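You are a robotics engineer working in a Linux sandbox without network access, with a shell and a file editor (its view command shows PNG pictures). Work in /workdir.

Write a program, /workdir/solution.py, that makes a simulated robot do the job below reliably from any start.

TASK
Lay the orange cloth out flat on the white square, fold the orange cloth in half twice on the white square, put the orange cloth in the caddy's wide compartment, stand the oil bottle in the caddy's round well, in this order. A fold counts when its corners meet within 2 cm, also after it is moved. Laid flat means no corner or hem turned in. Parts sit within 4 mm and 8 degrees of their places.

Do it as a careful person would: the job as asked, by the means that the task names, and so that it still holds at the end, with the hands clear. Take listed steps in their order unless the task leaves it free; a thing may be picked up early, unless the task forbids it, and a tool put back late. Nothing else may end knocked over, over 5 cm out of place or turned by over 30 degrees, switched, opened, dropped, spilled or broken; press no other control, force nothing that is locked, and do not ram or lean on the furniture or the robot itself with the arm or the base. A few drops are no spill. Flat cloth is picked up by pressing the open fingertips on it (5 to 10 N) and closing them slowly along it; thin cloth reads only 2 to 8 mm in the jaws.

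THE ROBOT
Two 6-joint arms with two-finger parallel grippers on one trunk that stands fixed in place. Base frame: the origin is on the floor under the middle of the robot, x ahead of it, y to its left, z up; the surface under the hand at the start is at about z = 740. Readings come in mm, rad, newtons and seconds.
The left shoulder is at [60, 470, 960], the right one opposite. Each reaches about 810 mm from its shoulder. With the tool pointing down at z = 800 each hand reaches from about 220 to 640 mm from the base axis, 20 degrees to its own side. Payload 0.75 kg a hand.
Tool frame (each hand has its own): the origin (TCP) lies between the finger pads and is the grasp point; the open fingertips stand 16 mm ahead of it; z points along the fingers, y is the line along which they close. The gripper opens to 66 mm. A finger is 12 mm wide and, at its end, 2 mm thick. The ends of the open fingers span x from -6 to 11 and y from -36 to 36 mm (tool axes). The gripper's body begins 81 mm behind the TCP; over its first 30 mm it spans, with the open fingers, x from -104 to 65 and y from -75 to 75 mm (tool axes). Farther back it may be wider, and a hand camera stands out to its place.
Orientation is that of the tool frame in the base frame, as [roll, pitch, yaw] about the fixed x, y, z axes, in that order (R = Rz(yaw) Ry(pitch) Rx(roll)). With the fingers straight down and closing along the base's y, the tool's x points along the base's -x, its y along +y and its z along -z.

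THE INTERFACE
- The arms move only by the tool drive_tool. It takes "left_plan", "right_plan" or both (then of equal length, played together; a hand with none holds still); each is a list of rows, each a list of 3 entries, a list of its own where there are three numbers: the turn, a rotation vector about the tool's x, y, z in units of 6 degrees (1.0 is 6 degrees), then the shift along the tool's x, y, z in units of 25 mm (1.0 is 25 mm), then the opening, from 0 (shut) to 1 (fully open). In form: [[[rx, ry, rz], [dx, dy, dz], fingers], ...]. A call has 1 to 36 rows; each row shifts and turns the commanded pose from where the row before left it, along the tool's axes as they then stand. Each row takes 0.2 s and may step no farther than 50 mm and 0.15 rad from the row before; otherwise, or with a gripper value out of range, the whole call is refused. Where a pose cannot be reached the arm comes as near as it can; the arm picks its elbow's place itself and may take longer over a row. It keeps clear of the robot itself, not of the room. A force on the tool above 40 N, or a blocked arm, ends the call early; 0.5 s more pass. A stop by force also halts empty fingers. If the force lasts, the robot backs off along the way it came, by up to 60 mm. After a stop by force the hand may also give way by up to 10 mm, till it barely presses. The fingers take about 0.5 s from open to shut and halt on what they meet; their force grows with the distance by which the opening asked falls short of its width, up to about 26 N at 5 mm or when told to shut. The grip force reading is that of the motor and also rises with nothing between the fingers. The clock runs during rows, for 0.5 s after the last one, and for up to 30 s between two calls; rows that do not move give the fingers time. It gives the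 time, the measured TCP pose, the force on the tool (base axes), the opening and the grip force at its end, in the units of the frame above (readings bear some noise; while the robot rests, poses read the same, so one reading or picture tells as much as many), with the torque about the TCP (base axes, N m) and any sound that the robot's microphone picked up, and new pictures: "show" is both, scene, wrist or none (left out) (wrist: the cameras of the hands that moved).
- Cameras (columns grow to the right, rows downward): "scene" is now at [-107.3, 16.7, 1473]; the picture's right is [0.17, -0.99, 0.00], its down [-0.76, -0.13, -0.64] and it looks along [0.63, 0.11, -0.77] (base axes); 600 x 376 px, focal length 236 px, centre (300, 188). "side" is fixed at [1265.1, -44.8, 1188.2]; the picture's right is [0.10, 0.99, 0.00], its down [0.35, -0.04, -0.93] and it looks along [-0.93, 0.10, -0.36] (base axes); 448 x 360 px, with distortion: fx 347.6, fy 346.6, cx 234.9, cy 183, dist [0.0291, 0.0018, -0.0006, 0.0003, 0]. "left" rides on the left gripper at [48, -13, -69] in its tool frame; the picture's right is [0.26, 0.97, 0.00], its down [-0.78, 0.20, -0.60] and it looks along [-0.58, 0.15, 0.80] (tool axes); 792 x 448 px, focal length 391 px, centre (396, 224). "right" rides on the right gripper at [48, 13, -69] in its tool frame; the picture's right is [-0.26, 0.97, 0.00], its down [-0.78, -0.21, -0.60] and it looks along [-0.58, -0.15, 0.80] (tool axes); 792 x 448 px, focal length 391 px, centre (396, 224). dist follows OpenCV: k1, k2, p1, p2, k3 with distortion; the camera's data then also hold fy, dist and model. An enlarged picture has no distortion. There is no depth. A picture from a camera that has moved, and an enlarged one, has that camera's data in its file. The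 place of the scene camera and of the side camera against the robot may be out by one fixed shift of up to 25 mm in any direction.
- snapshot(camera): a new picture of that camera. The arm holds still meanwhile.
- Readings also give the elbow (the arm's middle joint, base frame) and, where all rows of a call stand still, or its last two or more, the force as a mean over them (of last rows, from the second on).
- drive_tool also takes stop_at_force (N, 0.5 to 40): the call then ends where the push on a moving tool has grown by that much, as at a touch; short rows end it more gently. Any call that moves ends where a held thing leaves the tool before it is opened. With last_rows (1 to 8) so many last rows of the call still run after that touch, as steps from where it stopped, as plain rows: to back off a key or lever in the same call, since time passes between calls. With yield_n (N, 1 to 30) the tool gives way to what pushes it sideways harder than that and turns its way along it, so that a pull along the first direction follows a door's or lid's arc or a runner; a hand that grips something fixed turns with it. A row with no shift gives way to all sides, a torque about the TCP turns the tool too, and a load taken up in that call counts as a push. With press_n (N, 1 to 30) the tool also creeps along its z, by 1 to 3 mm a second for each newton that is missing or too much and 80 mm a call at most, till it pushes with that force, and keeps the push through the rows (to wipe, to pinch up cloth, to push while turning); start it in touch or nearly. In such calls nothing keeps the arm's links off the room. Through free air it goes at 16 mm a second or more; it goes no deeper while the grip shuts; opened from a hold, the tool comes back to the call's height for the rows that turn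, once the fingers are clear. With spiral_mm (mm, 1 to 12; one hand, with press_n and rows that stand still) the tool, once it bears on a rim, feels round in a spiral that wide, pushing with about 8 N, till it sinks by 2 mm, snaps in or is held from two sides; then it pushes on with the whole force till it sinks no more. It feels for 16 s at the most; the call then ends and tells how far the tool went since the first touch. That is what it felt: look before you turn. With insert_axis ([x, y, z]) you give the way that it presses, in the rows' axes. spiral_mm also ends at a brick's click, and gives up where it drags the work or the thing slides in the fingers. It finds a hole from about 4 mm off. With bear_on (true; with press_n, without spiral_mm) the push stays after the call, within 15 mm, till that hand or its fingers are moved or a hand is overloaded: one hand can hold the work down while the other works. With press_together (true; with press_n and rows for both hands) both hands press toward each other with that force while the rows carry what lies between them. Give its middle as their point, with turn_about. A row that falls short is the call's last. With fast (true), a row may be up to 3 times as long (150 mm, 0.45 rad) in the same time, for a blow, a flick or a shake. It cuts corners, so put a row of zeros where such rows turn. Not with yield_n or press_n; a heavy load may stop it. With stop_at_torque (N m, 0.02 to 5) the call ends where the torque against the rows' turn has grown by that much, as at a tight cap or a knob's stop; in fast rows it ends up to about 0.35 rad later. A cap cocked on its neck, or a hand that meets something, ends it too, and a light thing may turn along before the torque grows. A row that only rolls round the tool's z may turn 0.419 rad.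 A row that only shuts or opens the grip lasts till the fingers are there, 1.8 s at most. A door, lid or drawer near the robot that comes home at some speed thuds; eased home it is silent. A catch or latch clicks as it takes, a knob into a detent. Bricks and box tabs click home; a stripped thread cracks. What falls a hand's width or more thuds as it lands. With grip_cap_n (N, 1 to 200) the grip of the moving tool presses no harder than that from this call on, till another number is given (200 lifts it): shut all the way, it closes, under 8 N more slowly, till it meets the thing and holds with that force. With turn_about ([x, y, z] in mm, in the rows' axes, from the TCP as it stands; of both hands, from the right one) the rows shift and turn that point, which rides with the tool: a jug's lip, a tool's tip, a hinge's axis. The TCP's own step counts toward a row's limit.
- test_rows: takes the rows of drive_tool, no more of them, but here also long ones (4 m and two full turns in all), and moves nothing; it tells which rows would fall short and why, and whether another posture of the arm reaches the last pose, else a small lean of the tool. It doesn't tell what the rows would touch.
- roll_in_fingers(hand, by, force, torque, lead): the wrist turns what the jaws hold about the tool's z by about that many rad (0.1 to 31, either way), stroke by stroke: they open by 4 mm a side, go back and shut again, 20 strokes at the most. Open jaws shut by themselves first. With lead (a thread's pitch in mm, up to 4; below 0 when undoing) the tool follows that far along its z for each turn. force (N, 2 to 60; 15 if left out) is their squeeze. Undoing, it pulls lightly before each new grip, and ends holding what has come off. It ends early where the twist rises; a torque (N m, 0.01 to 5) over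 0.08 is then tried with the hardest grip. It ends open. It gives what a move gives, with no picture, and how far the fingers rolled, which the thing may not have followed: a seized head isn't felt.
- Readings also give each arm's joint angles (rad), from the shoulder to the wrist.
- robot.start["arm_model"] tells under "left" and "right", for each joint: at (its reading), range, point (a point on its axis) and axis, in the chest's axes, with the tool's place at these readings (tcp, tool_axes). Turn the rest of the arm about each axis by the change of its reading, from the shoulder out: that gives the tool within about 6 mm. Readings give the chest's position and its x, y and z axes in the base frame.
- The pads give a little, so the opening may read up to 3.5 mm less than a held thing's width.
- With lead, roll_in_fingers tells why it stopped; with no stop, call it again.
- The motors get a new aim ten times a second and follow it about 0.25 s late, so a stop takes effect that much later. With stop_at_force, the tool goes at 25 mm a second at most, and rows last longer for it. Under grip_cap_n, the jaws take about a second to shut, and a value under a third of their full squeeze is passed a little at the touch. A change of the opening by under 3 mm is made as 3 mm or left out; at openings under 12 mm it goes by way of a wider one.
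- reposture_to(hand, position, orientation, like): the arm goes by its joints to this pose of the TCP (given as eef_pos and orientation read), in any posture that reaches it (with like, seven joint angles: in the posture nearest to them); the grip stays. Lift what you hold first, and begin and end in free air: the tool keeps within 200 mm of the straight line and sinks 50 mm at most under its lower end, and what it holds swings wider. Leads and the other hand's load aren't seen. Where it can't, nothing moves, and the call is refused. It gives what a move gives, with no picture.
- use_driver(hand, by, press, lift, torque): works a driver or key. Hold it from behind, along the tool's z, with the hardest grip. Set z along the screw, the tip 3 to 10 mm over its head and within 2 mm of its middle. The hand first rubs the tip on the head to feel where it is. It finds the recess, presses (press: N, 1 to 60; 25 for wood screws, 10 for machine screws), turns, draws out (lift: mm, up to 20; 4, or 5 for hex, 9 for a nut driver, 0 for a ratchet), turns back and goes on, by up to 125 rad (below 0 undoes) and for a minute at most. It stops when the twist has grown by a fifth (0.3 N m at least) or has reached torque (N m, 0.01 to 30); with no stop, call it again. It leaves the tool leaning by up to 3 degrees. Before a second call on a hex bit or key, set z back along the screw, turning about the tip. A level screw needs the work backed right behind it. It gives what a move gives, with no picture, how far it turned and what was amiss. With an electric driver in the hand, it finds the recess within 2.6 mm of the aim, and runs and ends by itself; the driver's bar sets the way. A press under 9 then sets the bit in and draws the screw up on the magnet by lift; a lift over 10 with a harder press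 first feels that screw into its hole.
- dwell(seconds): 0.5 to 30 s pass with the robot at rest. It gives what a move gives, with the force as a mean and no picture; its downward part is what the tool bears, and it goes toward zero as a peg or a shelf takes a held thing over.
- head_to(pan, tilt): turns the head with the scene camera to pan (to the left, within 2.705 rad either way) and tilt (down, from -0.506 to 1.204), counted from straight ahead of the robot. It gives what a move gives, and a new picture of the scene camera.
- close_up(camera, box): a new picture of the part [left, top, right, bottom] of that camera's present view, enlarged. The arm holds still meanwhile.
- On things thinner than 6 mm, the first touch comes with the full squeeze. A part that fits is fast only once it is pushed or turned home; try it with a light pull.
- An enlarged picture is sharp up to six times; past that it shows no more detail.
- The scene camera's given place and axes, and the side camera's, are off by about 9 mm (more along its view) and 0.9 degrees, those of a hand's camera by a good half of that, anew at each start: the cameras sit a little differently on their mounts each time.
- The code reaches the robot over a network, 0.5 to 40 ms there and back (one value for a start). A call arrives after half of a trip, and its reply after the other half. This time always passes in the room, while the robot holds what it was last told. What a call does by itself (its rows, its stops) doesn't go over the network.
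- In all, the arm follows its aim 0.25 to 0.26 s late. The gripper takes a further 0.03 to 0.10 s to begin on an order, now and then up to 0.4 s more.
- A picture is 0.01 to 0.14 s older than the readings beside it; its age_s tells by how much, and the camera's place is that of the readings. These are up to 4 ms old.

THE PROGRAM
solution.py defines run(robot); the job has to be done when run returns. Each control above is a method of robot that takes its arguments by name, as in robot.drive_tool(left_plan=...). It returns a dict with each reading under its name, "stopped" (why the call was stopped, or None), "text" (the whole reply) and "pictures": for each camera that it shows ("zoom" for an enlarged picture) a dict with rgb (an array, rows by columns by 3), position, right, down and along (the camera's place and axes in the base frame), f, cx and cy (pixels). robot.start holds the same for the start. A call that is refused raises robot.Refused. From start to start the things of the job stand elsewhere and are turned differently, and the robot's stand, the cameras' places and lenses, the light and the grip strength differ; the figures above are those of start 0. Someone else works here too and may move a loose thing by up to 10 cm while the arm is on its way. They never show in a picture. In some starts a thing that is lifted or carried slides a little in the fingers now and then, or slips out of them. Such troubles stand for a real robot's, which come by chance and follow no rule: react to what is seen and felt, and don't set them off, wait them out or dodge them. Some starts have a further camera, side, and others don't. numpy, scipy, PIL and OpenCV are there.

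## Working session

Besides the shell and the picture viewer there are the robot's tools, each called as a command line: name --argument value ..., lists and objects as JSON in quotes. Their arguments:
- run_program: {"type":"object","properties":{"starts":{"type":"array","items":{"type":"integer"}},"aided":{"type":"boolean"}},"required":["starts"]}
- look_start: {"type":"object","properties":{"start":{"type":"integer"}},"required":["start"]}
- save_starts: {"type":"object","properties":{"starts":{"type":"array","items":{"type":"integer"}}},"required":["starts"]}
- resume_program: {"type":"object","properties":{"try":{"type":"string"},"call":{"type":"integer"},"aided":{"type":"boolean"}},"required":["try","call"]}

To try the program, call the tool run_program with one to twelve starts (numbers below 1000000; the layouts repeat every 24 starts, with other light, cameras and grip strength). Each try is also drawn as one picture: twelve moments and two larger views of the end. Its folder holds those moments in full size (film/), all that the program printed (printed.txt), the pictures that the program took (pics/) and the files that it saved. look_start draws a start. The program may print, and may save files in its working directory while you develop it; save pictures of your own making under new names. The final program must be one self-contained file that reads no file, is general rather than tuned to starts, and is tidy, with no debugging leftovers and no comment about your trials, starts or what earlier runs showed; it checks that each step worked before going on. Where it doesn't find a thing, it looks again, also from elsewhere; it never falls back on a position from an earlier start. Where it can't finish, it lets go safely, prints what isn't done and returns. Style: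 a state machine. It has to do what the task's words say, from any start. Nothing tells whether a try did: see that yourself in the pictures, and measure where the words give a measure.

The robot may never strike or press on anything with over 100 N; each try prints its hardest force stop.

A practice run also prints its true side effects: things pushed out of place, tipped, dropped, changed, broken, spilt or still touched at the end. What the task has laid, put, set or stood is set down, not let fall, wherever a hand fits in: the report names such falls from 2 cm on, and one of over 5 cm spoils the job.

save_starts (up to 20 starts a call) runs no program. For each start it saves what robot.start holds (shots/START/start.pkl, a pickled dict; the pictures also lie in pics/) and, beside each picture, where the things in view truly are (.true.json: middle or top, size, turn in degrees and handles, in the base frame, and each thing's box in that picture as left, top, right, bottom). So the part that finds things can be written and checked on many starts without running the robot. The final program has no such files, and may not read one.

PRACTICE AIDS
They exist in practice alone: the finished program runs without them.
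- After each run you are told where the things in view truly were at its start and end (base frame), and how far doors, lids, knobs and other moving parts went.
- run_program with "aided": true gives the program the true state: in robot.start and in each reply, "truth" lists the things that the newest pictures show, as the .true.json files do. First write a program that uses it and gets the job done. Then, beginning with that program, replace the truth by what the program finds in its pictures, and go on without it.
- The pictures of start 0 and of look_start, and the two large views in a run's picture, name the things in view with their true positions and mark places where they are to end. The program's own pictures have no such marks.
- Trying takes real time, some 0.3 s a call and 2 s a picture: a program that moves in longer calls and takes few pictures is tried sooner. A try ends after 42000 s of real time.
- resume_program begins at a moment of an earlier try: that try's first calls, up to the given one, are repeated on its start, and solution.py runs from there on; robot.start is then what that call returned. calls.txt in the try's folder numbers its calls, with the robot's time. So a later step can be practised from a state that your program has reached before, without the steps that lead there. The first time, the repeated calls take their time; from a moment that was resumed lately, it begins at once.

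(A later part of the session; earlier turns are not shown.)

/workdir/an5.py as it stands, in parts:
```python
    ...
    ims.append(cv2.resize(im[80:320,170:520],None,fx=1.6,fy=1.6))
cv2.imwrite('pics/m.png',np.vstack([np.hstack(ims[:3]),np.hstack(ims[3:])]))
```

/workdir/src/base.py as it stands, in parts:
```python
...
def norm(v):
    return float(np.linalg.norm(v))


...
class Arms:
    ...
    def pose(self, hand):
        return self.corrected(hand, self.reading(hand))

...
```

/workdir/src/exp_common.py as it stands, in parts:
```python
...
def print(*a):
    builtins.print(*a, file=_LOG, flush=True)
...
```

View /workdir/pics/m8.png

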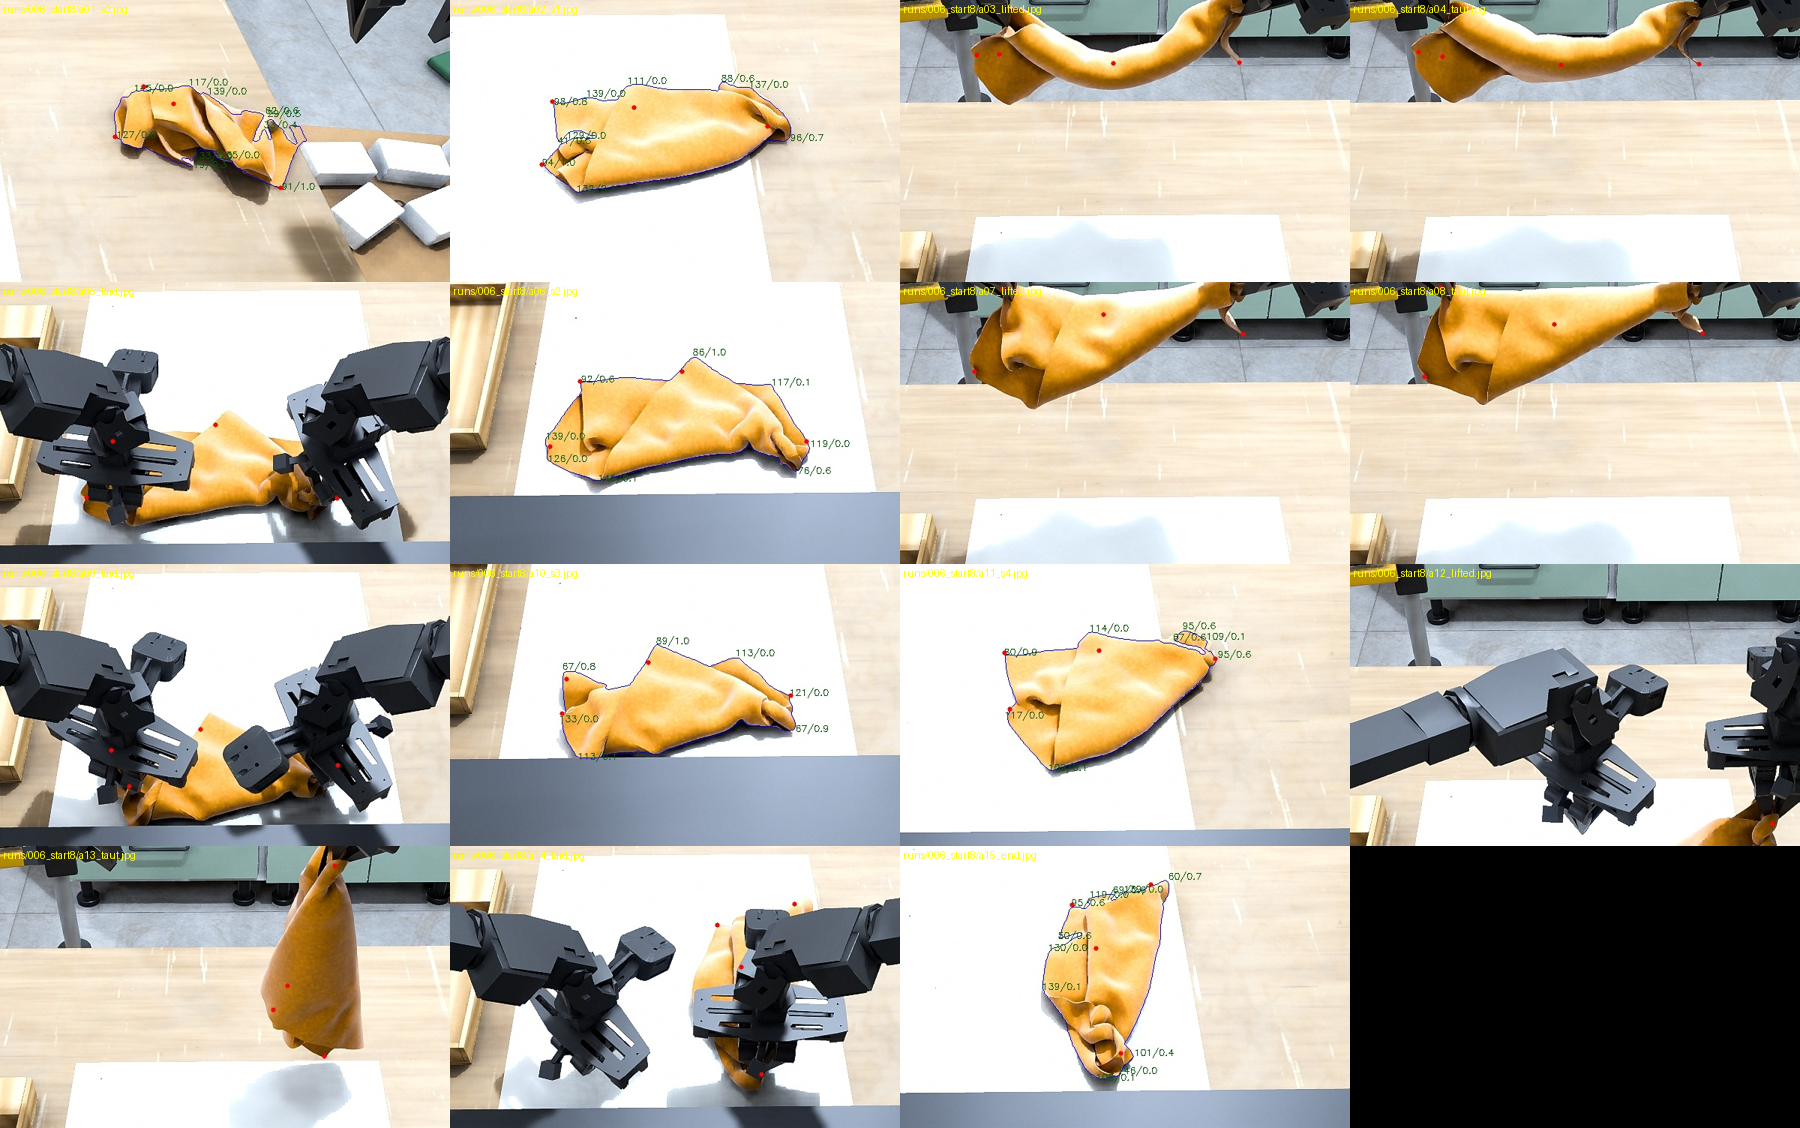

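View /workdir/pics/m10.png

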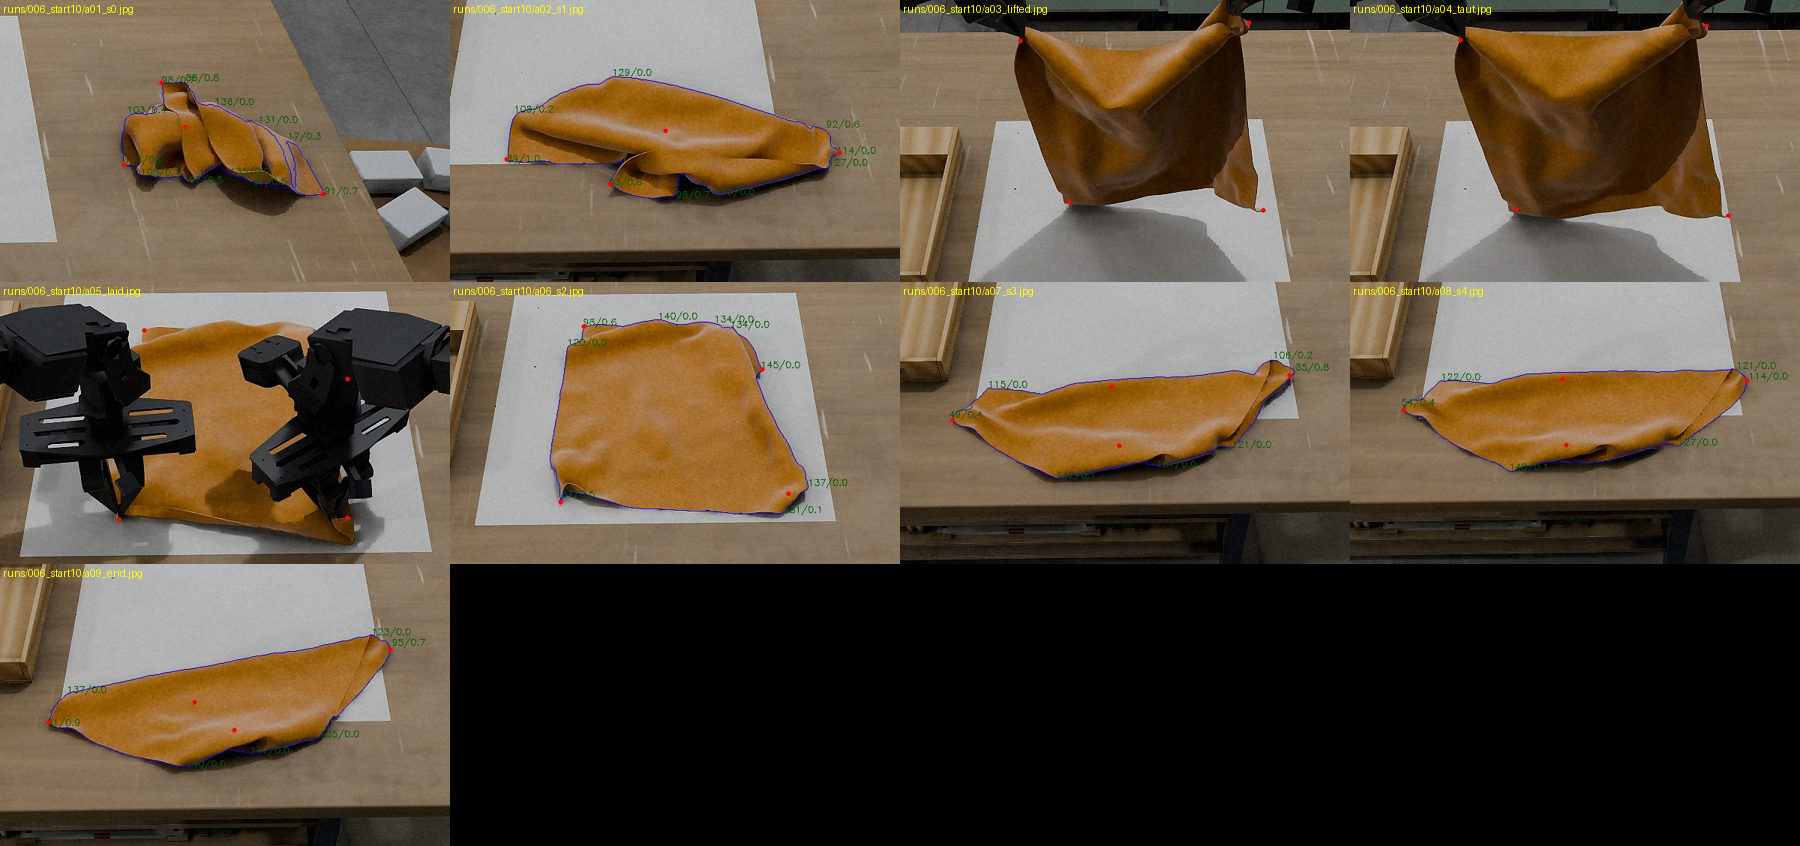

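View /workdir/pics/m16.png

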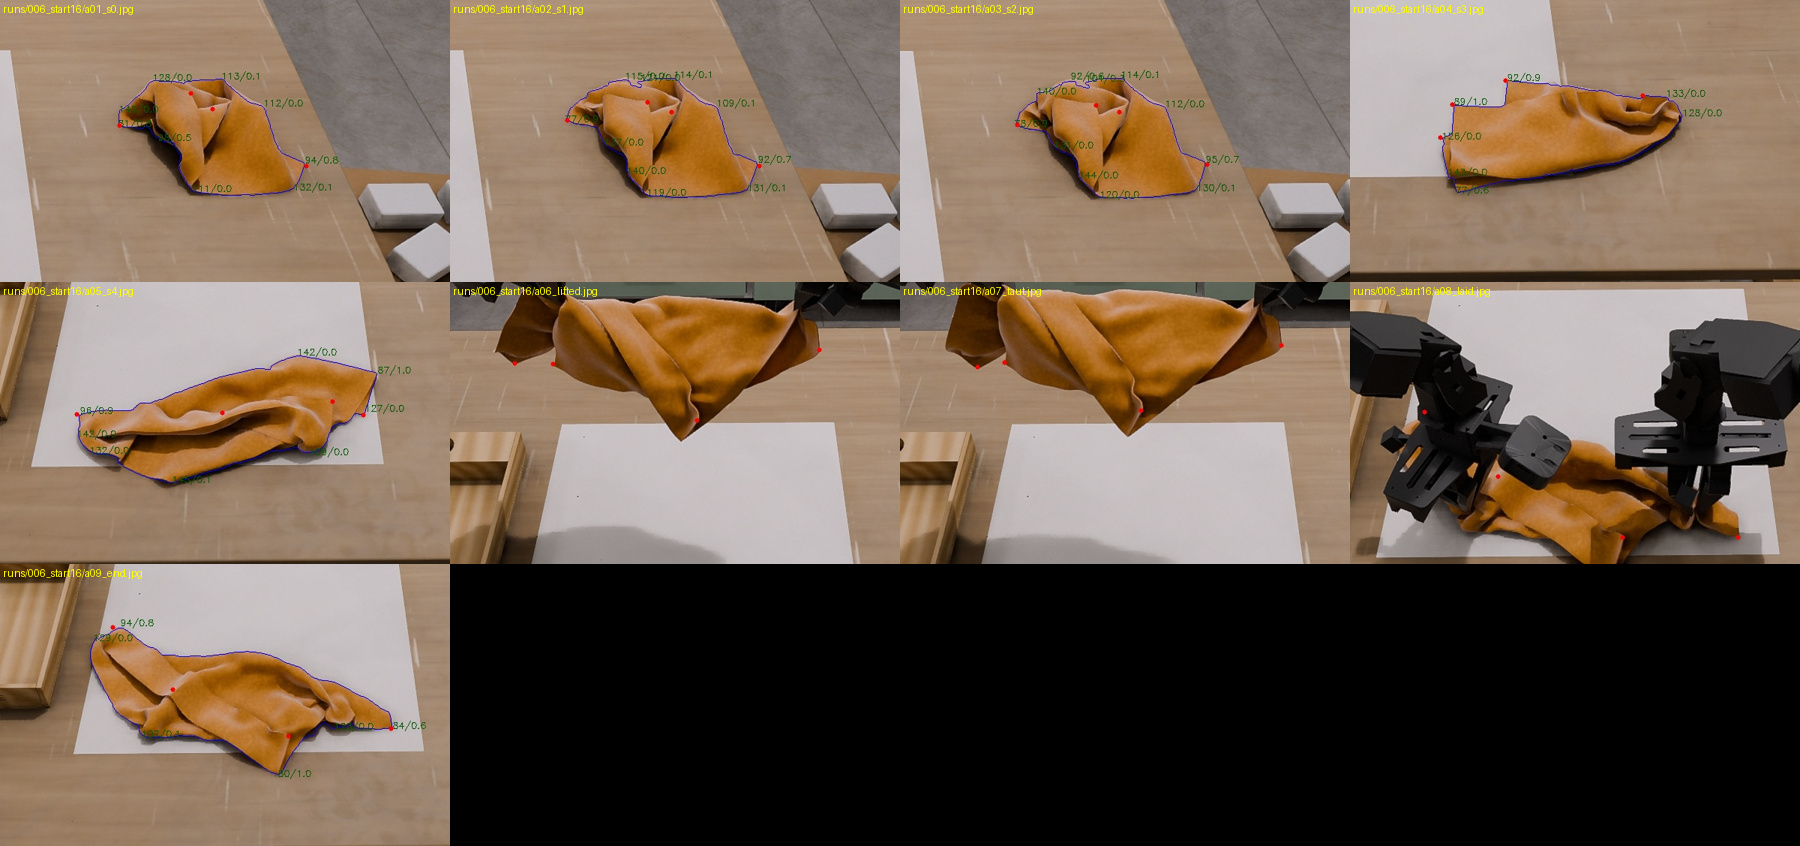

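```bash
cd /workdir; grep -v STATE runs/006_start10/log.txt | cut -c1-230; cat runs/006_start10/printed.txt | head -30; ls runs/006_start10/pics | head -50; tail -5 runs/006_start10/calls.txt | cut -c1-300
```

```text
cal True
dS [-0.  -0.1] 0.0015566523879174958
LOOK s0 area 0.24 [[576.0, -358.0, 741.0], [517.0, -273.0, 741.0], [608.0, -326.0, 783.0], [471.0, -487.0, 741.0]] 0.22 {'top_z': 803.0}
ONE right [ 484.2 -472.5] 0.0
down     t=20.9 real=121 | r at[ 489.2 -470.7  740.1] lag[6.7 6.8 9. ] F[ 1.7  0.4 15.2] w36.4 off[ 3.2  3.4 -0.4]
shut     t=22.4 real=150 | r at[ 498.9 -467.6  739.8] lag[ 4.6 -3.7  8.7] F[-10.5  -4.   16.2] w2.4 off[12.8  6.6 -0.7]
hang     t=27.1 real=231 | r at[ 416.3  169.6 1154.2] lag[-3.7 -0.4 -5.8] F[ -8.4 -17.7  -5.5] w2.4
laid     t=31.7 real=314 | r at[ 421.9 -224.3  750.6] lag[1.9 5.7 4.6] F[2.2 0.4 3.2] w2.4
LOOK s1 area 0.45 [[453.0, -53.0, 741.0], [413.0, 124.0, 743.0], [371.0, 10.0, 756.0], [420.0, -245.0, 741.0]] 0.42 {'top_z': 779.0}
PAIR 0.618413918313678 [385.7  -7.3] [ 440.3 -222.7] (259.3055031086058, 0.592679735863352) [0. 0.]
down     t=40.7 real=397 | l at[390.2  -4.7 740.4] lag[3.4 5.4 0.1] F[-7.  10.7  9.9] w35.0 off[ 2.1  1.8 -0.1] | r at[ 444.  -218.4  739.6] lag[4.1 4.8 8.6] F[ 1.2  0.9 12.9] w35.7 off[ 2.1  2.5 -0.9]
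shut     t=42.3 real=429 | l at[397.7 -21.9 740.5] lag[5.6 5.5 0.2] F[-11.8  16.9  11.2] w1.8 off[  9.6 -15.3   0. ] | r at[ 441.1 -213.2  739.7] lag[14.3 -2.4  8.7] F[10.5  3.2 10.8] w3.1 off[-0.8  7.6 -0.8]
two: d 189.35549753519112 turn -11.007612614864525 far_body True x 751.524262227072 454.9529494970899 yaws [np.float64(6.103617345070207), np.float64(35.76700693903155)] [np.float64(0.0), np.float64(0.0)]
lifted   t=45.0 real=490 | l at[ 561.5  106.7 1032.1] lag[  1.5   2.1 -27.9] F[ 7.6 -7.1  0. ] w1.8 | r at[ 559.4  -87.  1055.6] lag[-0.6 -2.3 -4.4] F[-8.1 -7.  -4.1] w2.1
LOOK lifted None [[519.0, -142.0, 827.0], [623.0, 87.0, 741.0], [544.0, 108.0, 1031.0], [547.0, -106.0, 1047.0]] 0.22 {'top_z': 1068.0}
w189     t=45.7 real=506 | l at[ 561.5  106.5 1032.5] lag[  1.5   1.9 -27.5] F[ 7.7 -5.7 -1.4] w1.8 | r at[ 560.2  -86.  1056.5] lag[ 0.2 -1.2 -3.5] F[-2.6 -2.3 -0.7] w2.1
w201     t=46.5 real=518 | l at[ 562.   110.1 1034.1] lag[  2.   -0.5 -25.9] F[ 6.7 -3.8 -2.4] w1.8 | r at[ 558.2  -89.3 1058.7] lag[-1.8  1.5 -1.3] F[-15.9 -12.8  -8.6] w2.1
w213     t=47.2 real=530 | l at[ 560.4  115.5 1032.8] lag[  0.4  -1.  -27.2] F[ 5.7 -4.5 -3.2] w1.8 | r at[ 560.2  -94.8 1050.6] lag[ 0.2  2.  -9.4] F[ 1.2  0.7 -1.3] w2.1
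LOOK taut None [[515.0, -159.0, 823.0], [609.0, 90.0, 741.0], [543.0, 117.0, 1032.0], [548.0, -114.0, 1043.0]] 0.19 {'top_z': 1063.0}
laid     t=53.2 real=655 | l at[463.1 111.6 742.4] lag[ 8.1  7.  -2.6] F[ 9.8 -7.   7. ] w1.8 | r at[453.6 -83.2 742.5] lag[-1.3  1.6 -2.5] F[ 8.8  9.2 -1.2] w2.1
LOOK laid None [[628.0, -120.0, 752.0], [722.0, 103.0, 741.0], [445.0, 110.0, 748.0], [445.0, -105.0, 747.0]] 0.71 {'top_z': 777.0}
LOOK s2 area 0.82 [[628.0, -120.0, 752.0], [723.0, 103.0, 741.0], [438.0, 111.0, 741.0], [446.0, -134.0, 741.0]] 0.78 {'top_z': 772.0}
ONE left [464.9 107.5] 0.0
down     t=63.1 real=758 | l at[466.  109.  740.5] lag[ 2.7  8.4 -1.6] F[-9.9 10.1 10.8] w35.0 off[ 1.5  3.9 -0. ]
shut     t=64.7 real=780 | l at[479.5 100.4 740.5] lag[-1.6  2.6 -1.6] F[-13.7  11.3   9.1] w2.8 off[15.  -4.7 -0. ]
hang     t=68.4 real=829 | l at[ 415.4 -170.8 1138.2] lag[ -4.6  -0.8 -21.8] F[-10.5  17.3  -5.9] w2.8
laid     t=72.5 real=902 | l at[423.3 193.7 744. ] lag[ 3.3  3.7 -2. ] F[ 3.1 -2.   3.7] w2.4
LOOK s3 area 0.43 [[474.0, -178.0, 741.0], [459.0, 38.0, 741.0], [411.0, 222.0, 742.0], [370.0, 28.0, 747.0]] 0.43 {'top_z': 766.0}
PAIR 0.47686682247919937 [352.2  93.3] [ 477.7 -167.2] (319.42846869503336, 0.05) [0. 0.]
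down     t=84.2 real=990 | l at[355.   93.6 740.9] lag[5.6 6.8 1.4] F[-6.9  9.8 15.3] w35.3 off[3.2 2.8 0.4] | r at[ 481.6 -164.8  740.1] lag[4.5 5.1 8.8] F[1.9 1.8 9.8] w35.0 off[ 1.3  2.1 -0.4]
shut     t=86.3 real=1036 | l at[367.9  86.4 741.2] lag[0.7 1.8 1.6] F[-7.8  9.3 14.2] w2.8 off[16.  -4.4  0.7] | r at[ 482.2 -155.8  740.8] lag[ 8.  -3.6  9.5] F[-8.3 -9.  10.9] w0.0 off[ 2.  11.1  0.3]
LOOK s4 area 0.45 [[458.0, -192.0, 744.0], [466.0, 32.0, 741.0], [421.0, 218.0, 742.0], [367.0, 26.0, 745.0]] 0.45 {'top_z': 768.0}
ONE left [424.3 202.1] 0.0
down     t=95.8 real=1092 | l at[429.6 204.2 741. ] lag[4.8 5.9 4.3] F[-3.9  2.4 15.5] w36.0 off[2.8 2.4 0.5]
shut     t=97.3 real=1113 | l at[431.2 192.1 740.9] lag[ 9.4 11.5  4.2] F[-7.6  9.3 15.5] w2.4 off[ 4.4 -9.6  0.4]
hang     t=101.5 real=1157 | l at[ 418.1 -172.  1140. ] lag[ -1.9  -2.  -20. ] F[-10.5  17.7  -6.4] w2.1
laid     t=105.6 real=1198 | l at[423.  193.3 744.6] lag[ 3.   3.3 -1.4] F[ 3.  -1.6  3.1] w2.1
LOOK end area 0.47 [[516.0, -195.0, 741.0], [438.0, 44.0, 741.0], [406.0, 207.0, 749.0], [396.0, -2.0, 744.0]] 0.47 {'top_z': 769.0}
000_left.json
000_left.png
000_right.json
000_right.png
000_scene.json
000_scene.png
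000_side.json
000_side.png
002_scene.json
002_scene.png
003_zoom.json
003_zoom.png
004_zoom.json
004_zoom.png
006_left.json
006_left.png
006_right.json
006_right.png
009_left.json
009_left.png
009_right.json
009_right.png
011_left.json
011_left.png
011_right.json
011_right.png
013_left.json
013_left.png
013_right.json
013_right.png
016_zoom.json
016_zoom.png
017_zoom.json
017_zoom.png
027_zoom.json
027_zoom.png
028_zoom.json
028_zoom.png
035_zoom.json
035_zoom.png
039_zoom.json
039_zoom.png
043_zoom.json
043_zoom.png
046_zoom.json
046_zoom.png
047_zoom.json
047_zoom.png
058_zoom.json
058_zoom.png
61 105.6 s drive_tool
62 107.3 s drive_tool
63 109.9 s drive_tool
64 109.9 s close_up
65 110.0 s close_up
```

View /workdir/runs/006_start10/film.png

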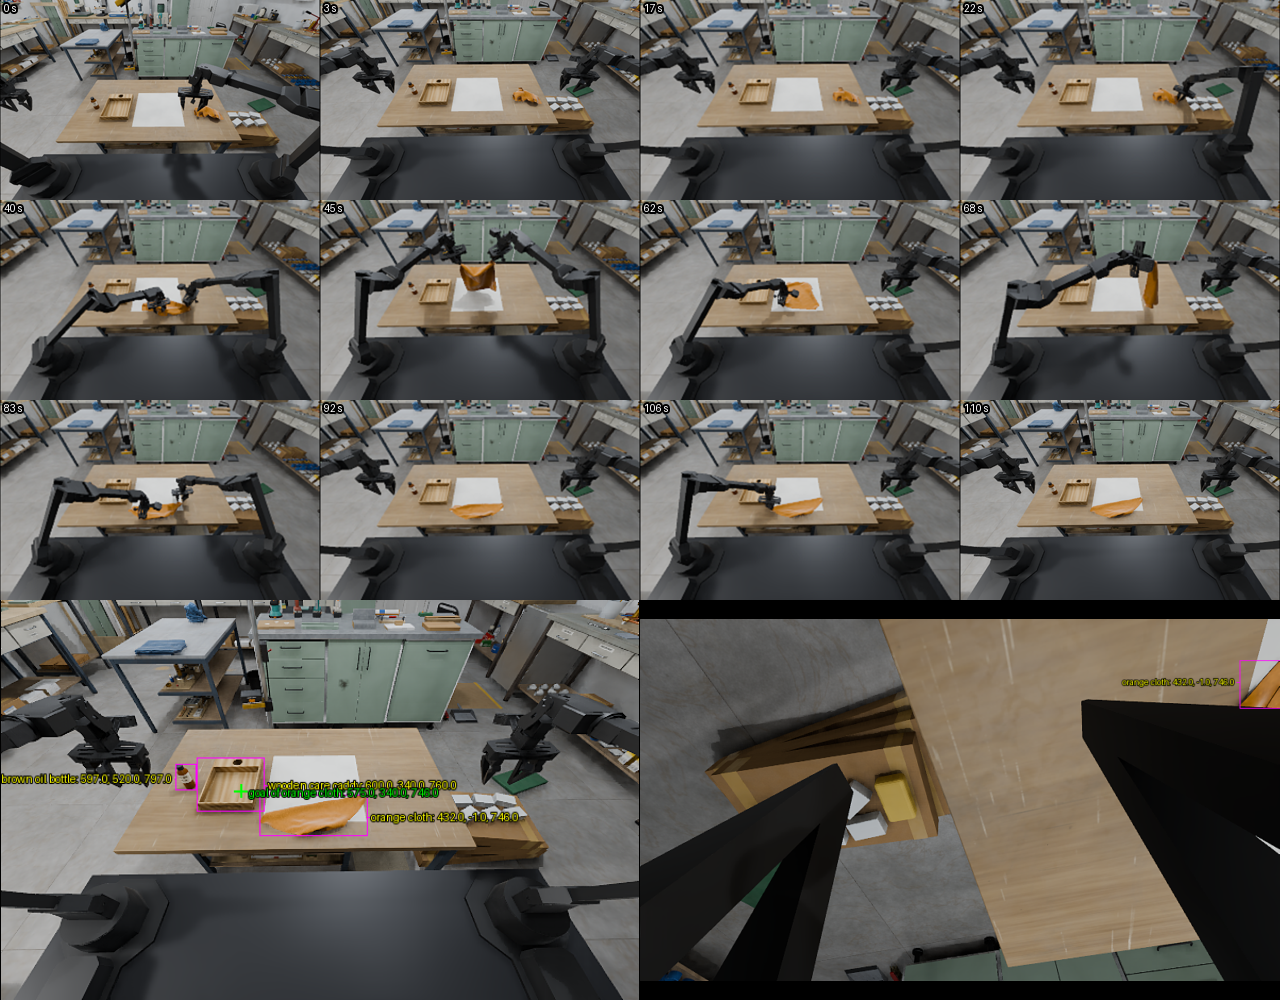

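```bash
cd /workdir; cat > vz.py <<'E'
import sys,pickle,cv2,numpy as np
ims=[]
for f in sys.argv[2:]:
    d=pickle.load(open(f,'rb')); im=cv2.resize(d['rgb'][...,::-1],None,fx=1.5,fy=1.5,interpolation=cv2.INTER_CUBIC)
    cv2.putText(im,f[5:],(3,14),0,.5,(0,255,255),1); ims.append(im)
c=int(sys.argv[1]); h=max(i.shape[0] for i in ims); w=max(i.shape[1] for i in ims)
W=np.zeros((h*((len(ims)+c-1)//c),w*c,3),np.uint8)
for k,i in enumerate(ims): W[k//c*h:k//c*h+i.shape[0],k%c*w:k%c*w+i.shape[1]]=i
cv2.imwrite('pics/m.png',W)
E
ls runs/006_start0 runs/006_start22 | grep pkl; python3 vz.py 2 runs/006_start10/v06_s2.pkl runs/006_start8/v15_end.pkl runs/006_start16/v09_end.pkl runs/006_start0/v*_end.pkl
```

```text
v01_s0.pkl
v02_s1.pkl
v03_s2.pkl
v04_s3.pkl
v05_lifted.pkl
v06_taut.pkl
v07_laid.pkl
v08_s4.pkl
v09_lifted.pkl
v10_taut.pkl
v11_laid.pkl
v12_end.pkl
v01_s0.pkl
v02_s1.pkl
v03_s2.pkl
v04_s3.pkl
v05_s4.pkl
v06_lifted.pkl
v07_taut.pkl
v08_laid.pkl
v09_end.pkl
```

View /workdir/pics/m.png

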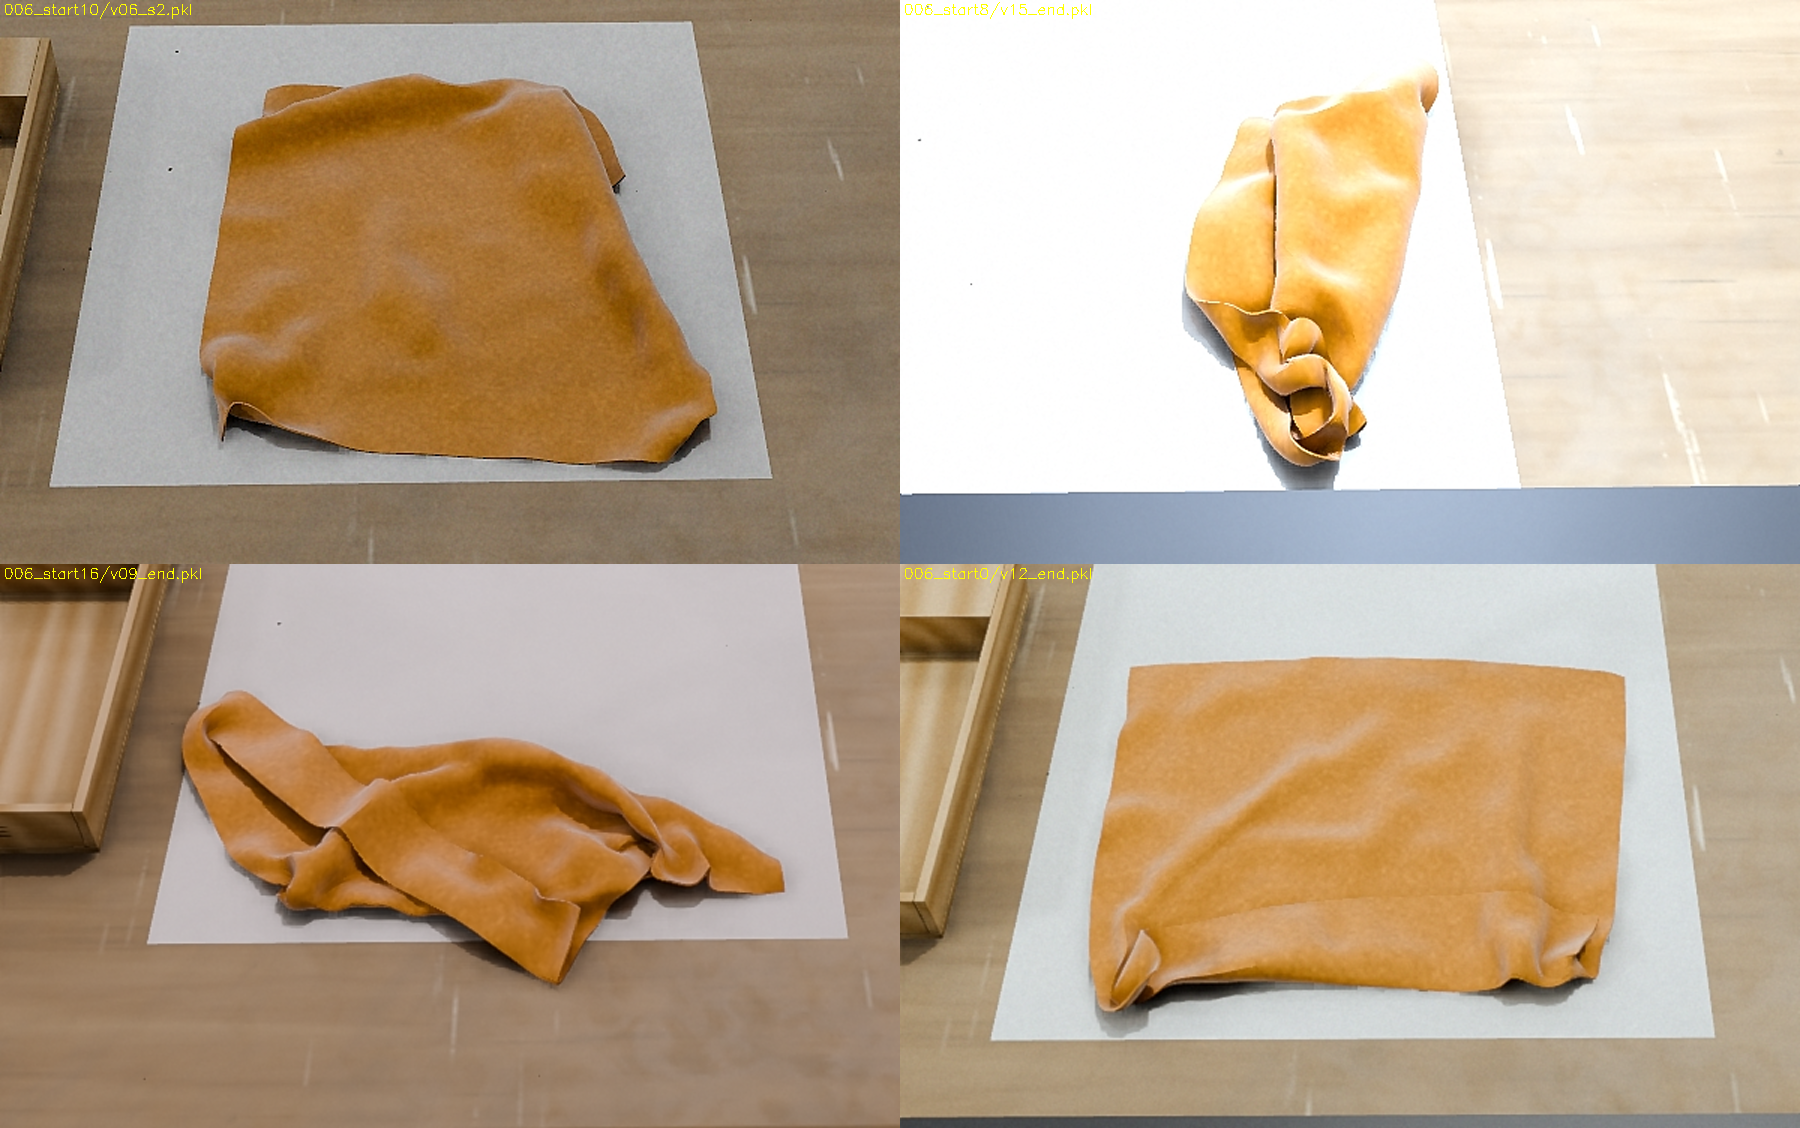

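```bash
mkdir -p /workdir/sur && cd /workdir/sur && cat > sur.py <<'E'
# my own small stand-in cloth model, only for comparing motions
import mujoco, numpy as np, cv2, time
from scipy.spatial.transform import Rotation as Rot
def att(yaw=0,tilt=0): return Rot.from_euler('z',yaw).as_matrix()@Rot.from_euler('y',-tilt).as_matrix()@np.diag([-1.,1,-1])
class Sim:
    def __init__(s,n=13,young=3e4,mu=0.6,mut=0.6,dt=0.002,mass=0.03,visc=0.0,r=0.001):
        s.n=n
        hands=''
        for h in 'lr':
            f=''.join(f'''<body name="{h}f{k}" gravcomp="1"><joint name="{h}j{k}" type="slide" axis="0 {sg} 0" range="0 .033" damping="20" armature=".2"/>
              <geom type="box" size=".0075 .0015 .03" pos=".002 {sg*.0015} -.03" friction="1.2" mass=".05" contype="2" conaffinity="1" priority="1"/></body>''' for k,sg in ((0,1),(1,-1)))
            hands+=f'''<body name="{h}m" mocap="true" pos="0 {1 if h=="l" else -1} .5"/><body name="{h}" pos="0 {1 if h=="l" else -1} .5" gravcomp="1"><freejoint/><inertial pos="0 0 0" mass="1" diaginertia=".01 .01 .01"/>{f}</body>'''
        xml=f'''<mujoco><option timestep="{dt}" solver="CG" tolerance="1e-6" iterations="60" integrator="implicitfast" jacobian="sparse" cone="elliptic" impratio="3"/><size memory="100M"/>
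        <worldbody><geom type="plane" size="2 2 .1" friction="{mut}" contype="1" conaffinity="3"/>
        <flexcomp name="c" type="grid" count="{n} {n} 1" spacing="{.3/(n-1)} {.3/(n-1)} .01" pos="0 0 {r+.0002}" dim="2" radius="{r}" mass="{mass}">
        <edge equality="true" damping="0" solref="0.004 1"/><contact condim="3" friction="{mu}" solref="0.004 1" selfcollide="auto" internal="false"/>
        <elasticity young="{young}" poisson="0" thickness="0.001" elastic2d="bend"/></flexcomp>{hands}</worldbody>
        <equality>{"".join(f'<weld body1="{h}m" body2="{h}" solref="0.02 1"/><joint joint1="{h}j0" joint2="{h}j1"/>' for h in "lr")}</equality>
        <actuator>{"".join(f'<position joint="{h}j0" kp="3000" forcerange="-20 20"/>' for h in "lr")}</actuator></mujoco>'''
        s.m=mujoco.MjModel.from_xml_string(xml); s.d=mujoco.MjData(s.m); s.m.dof_damping[:3*n*n]=mass/n/n*visc
        mujoco.mj_forward(s.m,s.d); s.tri=s.m.flex_elem.reshape(-1,3)
        s.pose={h:(s.d.mocap_pos[i]*1000,np.eye(3),0.) for i,h in enumerate('lr')}
    @property
    def P(s): return s.d.flexvert_xpos*1000
    def corners(s): n=s.n; return s.P[[0,n-1,n*n-1,n*(n-1)]]
    def put(s,h,p,R,w):
        i='lr'.index(h); q=np.roll(Rot.from_matrix(R).as_quat(),1); a=s.m.body(h).jntadr[0]; a=s.m.jnt_qposadr[a]
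        s.d.qpos[a:a+7]=np.r_[np.array(p)/1000,q]; s.d.qpos[a+7:a+9]=w/2000; s.d.mocap_pos[i]=np.array(p)/1000; s.d.mocap_quat[i]=q; s.d.ctrl[i]=w/2000; s.pose[h]=(np.array(p,float),R,w)
    def go(s,T,**g):
        N=max(1,int(T/s.m.opt.timestep/5)); a=dict(s.pose); b={}
        for h,v in g.items(): b[h]=tuple(o if x is None else x for o,x in zip(a[h],(*v,None,None)))
        for k in range(1,N+1):
            u=k/N
            for h in b:
                i='lr'.index(h); s.d.mocap_pos[i]=(a[h][0]+u*(np.array(b[h][0])-a[h][0]))/1000
                s.d.mocap_quat[i]=np.roll((Rot.from_matrix(a[h][1])*Rot.from_rotvec(u*Rot.from_matrix(a[h][1].T@b[h][1]).as_rotvec())).as_quat(),1)
                s.d.ctrl[i]=(a[h][2]+u*(b[h][2]-a[h][2]))/2000
            mujoco.mj_step(s.m,s.d,5)
        for h in b: s.pose[h]=(np.array(b[h][0],float),b[h][1],b[h][2])
    def width(s,h): return s.d.joint(h+'j0').qpos[0]*2000
    def draw(s,side=None,size=300,span=560,label='',mid=None):
        P=s.P.copy(); mid=(P.max(0)+P.min(0))/2 if mid is None else np.array(mid)
        B={None:np.array([[0,-1,0],[-1,0,0],[0,0,1]]),'x':np.array([[0,-1,0],[0,0,-1],[-1,0,0]]),'y':np.array([[1,0,0],[0,0,-1],[0,-1,0]])}[side]
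        Q=(P-mid)@B.T; U=Q[:,:2]*size/span+size/2; im=np.full((size,size,3),235,np.uint8)
        nrm=np.cross(Q[s.tri[:,1]]-Q[s.tri[:,0]],Q[s.tri[:,2]]-Q[s.tri[:,0]]); nrm/=np.linalg.norm(nrm,axis=1)[:,None]
        for k in np.argsort(Q[s.tri,2].mean(1)):
            c=np.array((30,140,240) if nrm[k,2]<0 else (200,120,40))*(.45+.55*abs(nrm[k,2]))
            cv2.fillConvexPoly(im,(U[s.tri[k]]*8).astype(np.int32),c.tolist(),cv2.LINE_AA,3)
        n=s.n
        for i in (0,n-1,n*n-1,n*(n-1)): cv2.circle(im,tuple(U[i].astype(int)),3,(0,0,255),-1)
        cv2.putText(im,label,(3,12),0,.4,(0,0,0),1); return im
def sheet(ims,c,f='/workdir/pics/m.png'):
    h,w=ims[0].shape[:2]; W=np.zeros((h*((len(ims)+c-1)//c),w*c,3),np.uint8)
    for k,i in enumerate(ims): W[k//c*h:k//c*h+h,k%c*w:k%c*w+w]=i
    cv2.imwrite(f,W)
E
cat > t1.py <<'E'
from sur import *
ims=[]
for n,young in ((13,3e4),(13,3e5),(17,1e5)):
    s=Sim(n=n,young=young,visc=1.0); t=time.time(); s.go(.2)
    c=s.corners()[0]; u=-c*[1,1,0]/np.linalg.norm(c[:2]); R=att(np.arctan2(u[1],u[0])+np.pi/2)
    p=c*[1,1,0]+20*u; s.put('r',p+[0,0,10],R,36); s.go(.3,r=(p+[0,0,0.2],)); s.go(1,r=(p+18*u+[0,0,.2],None,-4)); w=s.width('r')
    ims.append(s.draw(label=f'{n} {young} w{w:.1f}'))
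    s.go(2,r=(p+[100,100,470],)); s.go(1); ims+= [s.draw('x'),s.draw('y'),s.draw()]
    q=s.pose['r'][0]; s.go(.8,r=(q+[0,-120,-120],)); s.go(2,r=(q+[0,-400,-464],)); s.go(.5,r=(None,None,30)); s.go(.5,r=(s.pose['r'][0]+[0,0,60],)); ims.append(s.draw())
    print(n,young,time.time()-t,s.d.time,s.P[:,2].max())
sheet(ims,5)
E
timeout 550 python3 t1.py
```

```text
13 30000.0 4.626082897186279 8.299999999999441 1.0513227044574172
13 300000.0 4.461498260498047 8.299999999999441 0.9816390878117144
17 100000.0 6.746210336685181 8.299999999999441 0.9640599101203176
```

```bash
cd /workdir/sur && cat > t0.py <<'E'
from sur import *
s=Sim(n=13,young=1e5,visc=1.0); s.go(.2)
c=s.corners()[0]; u=-c*[1,1,0]/np.linalg.norm(c[:2]); R=att(np.arctan2(u[1],u[0])+np.pi/2)
p=c*[1,1,0]+20*u; s.put('r',p+[0,0,10],R,36); s.go(.3,r=(p+[0,0,0.2],))
print(s.d.body('r').xpos*1000,p,s.width('r'),s.d.ncon, s.m.flex_contype,s.m.flex_conaffinity)
print([(c.geom,c.flex,c.dist) for c in s.d.contact if c.geom[0]>0][:5])
for k in range(5):
    s.go(.2,r=(p+18*u*(k+1)/5+[0,0,.2],None,36-8*(k+1))); print(s.d.body('r').xpos*1000,s.width('r'),s.corners()[0],s.P[:,2].max())
E
python3 t0.py
```

```text
[-135.88260448 -135.6105333     1.37537721] [-135.88259507 -135.61054272    0.        ] 36.0 50 [1] [1]
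[]
[-133.79659982 -133.52875763    0.20095539] 28.297008762040086 [-149.84022673 -150.04691242   -2.25813414] 0.9144878003120478
[-131.24882395 -130.98602317    0.20017837] 20.299510705072883 [-150.00112518 -150.11220697   -2.78687384] 0.8660419279557737
[-128.70072517 -128.44304203    0.20030967] 12.301692043255333 [-149.773497   -150.09438154   -1.76368571] 0.8208593223626519
[-126.15256389 -125.8999961     0.20016711] 4.296417733833463 [-150.08551982 -150.04287704   -0.78450208] 0.9063306841580645
[-123.60434982 -123.35688257    0.2001501 ] -0.8016048271327216 [-150.34162644 -150.03736592   -1.37238895] 0.6844018489754398
```

```bash
cd /workdir/sur && python3 - <<'E'
s=open('sur.py').read()
a=s.index("        hands=''"); b=s.index("    @property")
s=s[:a]+'''        hands=''.join(f'<body name="{h}m" mocap="true" pos="0 0 .5"/>' for h in 'lr')
        eq=''.join(f'<connect body1="c_{i}" body2="{h}m" anchor="0 0 0" active="false" solref="0.006 1"/>' for h in 'lr' for i in range(n*n))
        xml=f\'\'\'<mujoco><option timestep="{dt}" solver="CG" tolerance="1e-6" iterations="60" integrator="implicitfast" jacobian="sparse"/><size memory="100M"/>
        <worldbody><geom type="plane" size="2 2 .1" friction="{mut}" priority="1" solref="0.004 1"/>
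        <flexcomp name="c" type="grid" count="{n} {n} 1" spacing="{.3/(n-1)} {.3/(n-1)} .01" pos="0 0 {r+.0002}" dim="2" radius="{r}" mass="{mass}">
        <edge equality="true" damping="0" solref="0.004 1"/><contact condim="3" friction="{mu}" solref="0.004 1" selfcollide="auto" internal="false"/>
        <elasticity young="{young}" poisson="0" thickness="0.001" elastic2d="bend"/></flexcomp>{hands}</worldbody>
        <equality>{eq}</equality></mujoco>\'\'\'
        s.m=mujoco.MjModel.from_xml_string(xml); s.d=mujoco.MjData(s.m); s.m.dof_damping[:3*n*n]=mass/n/n*visc
        mujoco.mj_forward(s.m,s.d); s.tri=s.m.flex_elem.reshape(-1,3)
        s.e0=int(np.flatnonzero(s.m.eq_type==0)[0])
        s.pose={h:(s.d.mocap_pos[i]*1000,np.eye(3),0.) for i,h in enumerate('lr')}
        s.uv=s.P[:,:2].copy()
    def grab(s,h,idx,R=np.eye(3)):
        idx=np.atleast_1d(idx); i='lr'.index(h); p=s.P[idx].mean(0)
        s.d.mocap_pos[i]=p/1000; s.d.mocap_quat[i]=np.roll(Rot.from_matrix(R).as_quat(),1); s.pose[h]=(p,R,0.)
        for k in idx:
            e=s.e0+i*s.n**2+k; s.m.eq_data[e,:3]=0; s.m.eq_data[e,3:6]=R.T@(s.P[k]-p)/1000; s.d.eq_active[e]=1
    def drop(s,h):
        a=s.e0+'lr'.index(h)*s.n**2; s.d.eq_active[a:a+s.n**2]=0
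'''+s[b:]
s=s.replace("                s.d.ctrl[i]=(a[h][2]+u*(b[h][2]-a[h][2]))/2000\n","")
open('sur.py','w').write(s)
E
cat > t1.py <<'E'
from sur import *
ims=[]
for n,young in ((13,3e3),(13,3e4),(13,1.5e5),(17,3e4)):
    s=Sim(n=n,young=young,visc=1.0); t=time.time(); s.go(.2)
    s.grab('r',[1,n]); p=s.pose['r'][0]
    s.go(2,r=(p+[100,100,440],)); s.go(1.5); ims+= [s.draw('x',label=f'{n} {young}'),s.draw('y'),s.draw()]
    print((s.corners()-s.pose['r'][0]).round())
    q=s.pose['r'][0]; s.go(.8,r=(q+[0,-120,-110],)); s.go(2,r=(q+[0,-400,-434],)); s.drop('r'); s.go(.5); ims.append(s.draw())
    s.grab('r',[1,n]); p=s.pose['r'][0]; s.go(2,r=(p+[100,100,440],)); s.go(1.5)
    q=s.pose['r'][0]; s.go(.8,r=(q+[-120,0,-110],)); s.go(2,r=(q+[-400,0,-434],)); s.drop('r'); s.go(.5); ims.append(s.draw())
    print(n,young,time.time()-t,s.d.time,s.P[:,2].max())
sheet(ims,5)
E
timeout 550 python3 t1.py
```

```text
[[  11.   11.    8.]
 [  54.   12. -267.]
 [ -14.  -39. -403.]
 [   6.  -62. -272.]]
13 3000.0 8.199395179748535 13.800000000001278 41.0641149721334
[[  -7.   -8.   12.]
 [  -9.  -11. -271.]
 [  31.   83. -399.]
 [  34.  -61. -269.]]
13 30000.0 7.797579765319824 13.800000000001278 79.31831778467506
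[[  -8.   -8.   12.]
 [  22.  -29. -268.]
 [  37.   32. -406.]
 [ -58.   12. -265.]]
13 150000.0 6.600666284561157 13.800000000001278 83.78425417417043
[[  -6.   -7.    7.]
 [ -20.  -34. -280.]
 [  22.   61. -411.]
 [ -43.   10. -280.]]
17 30000.0 13.611390352249146 13.800000000001278 60.27026331466165
```

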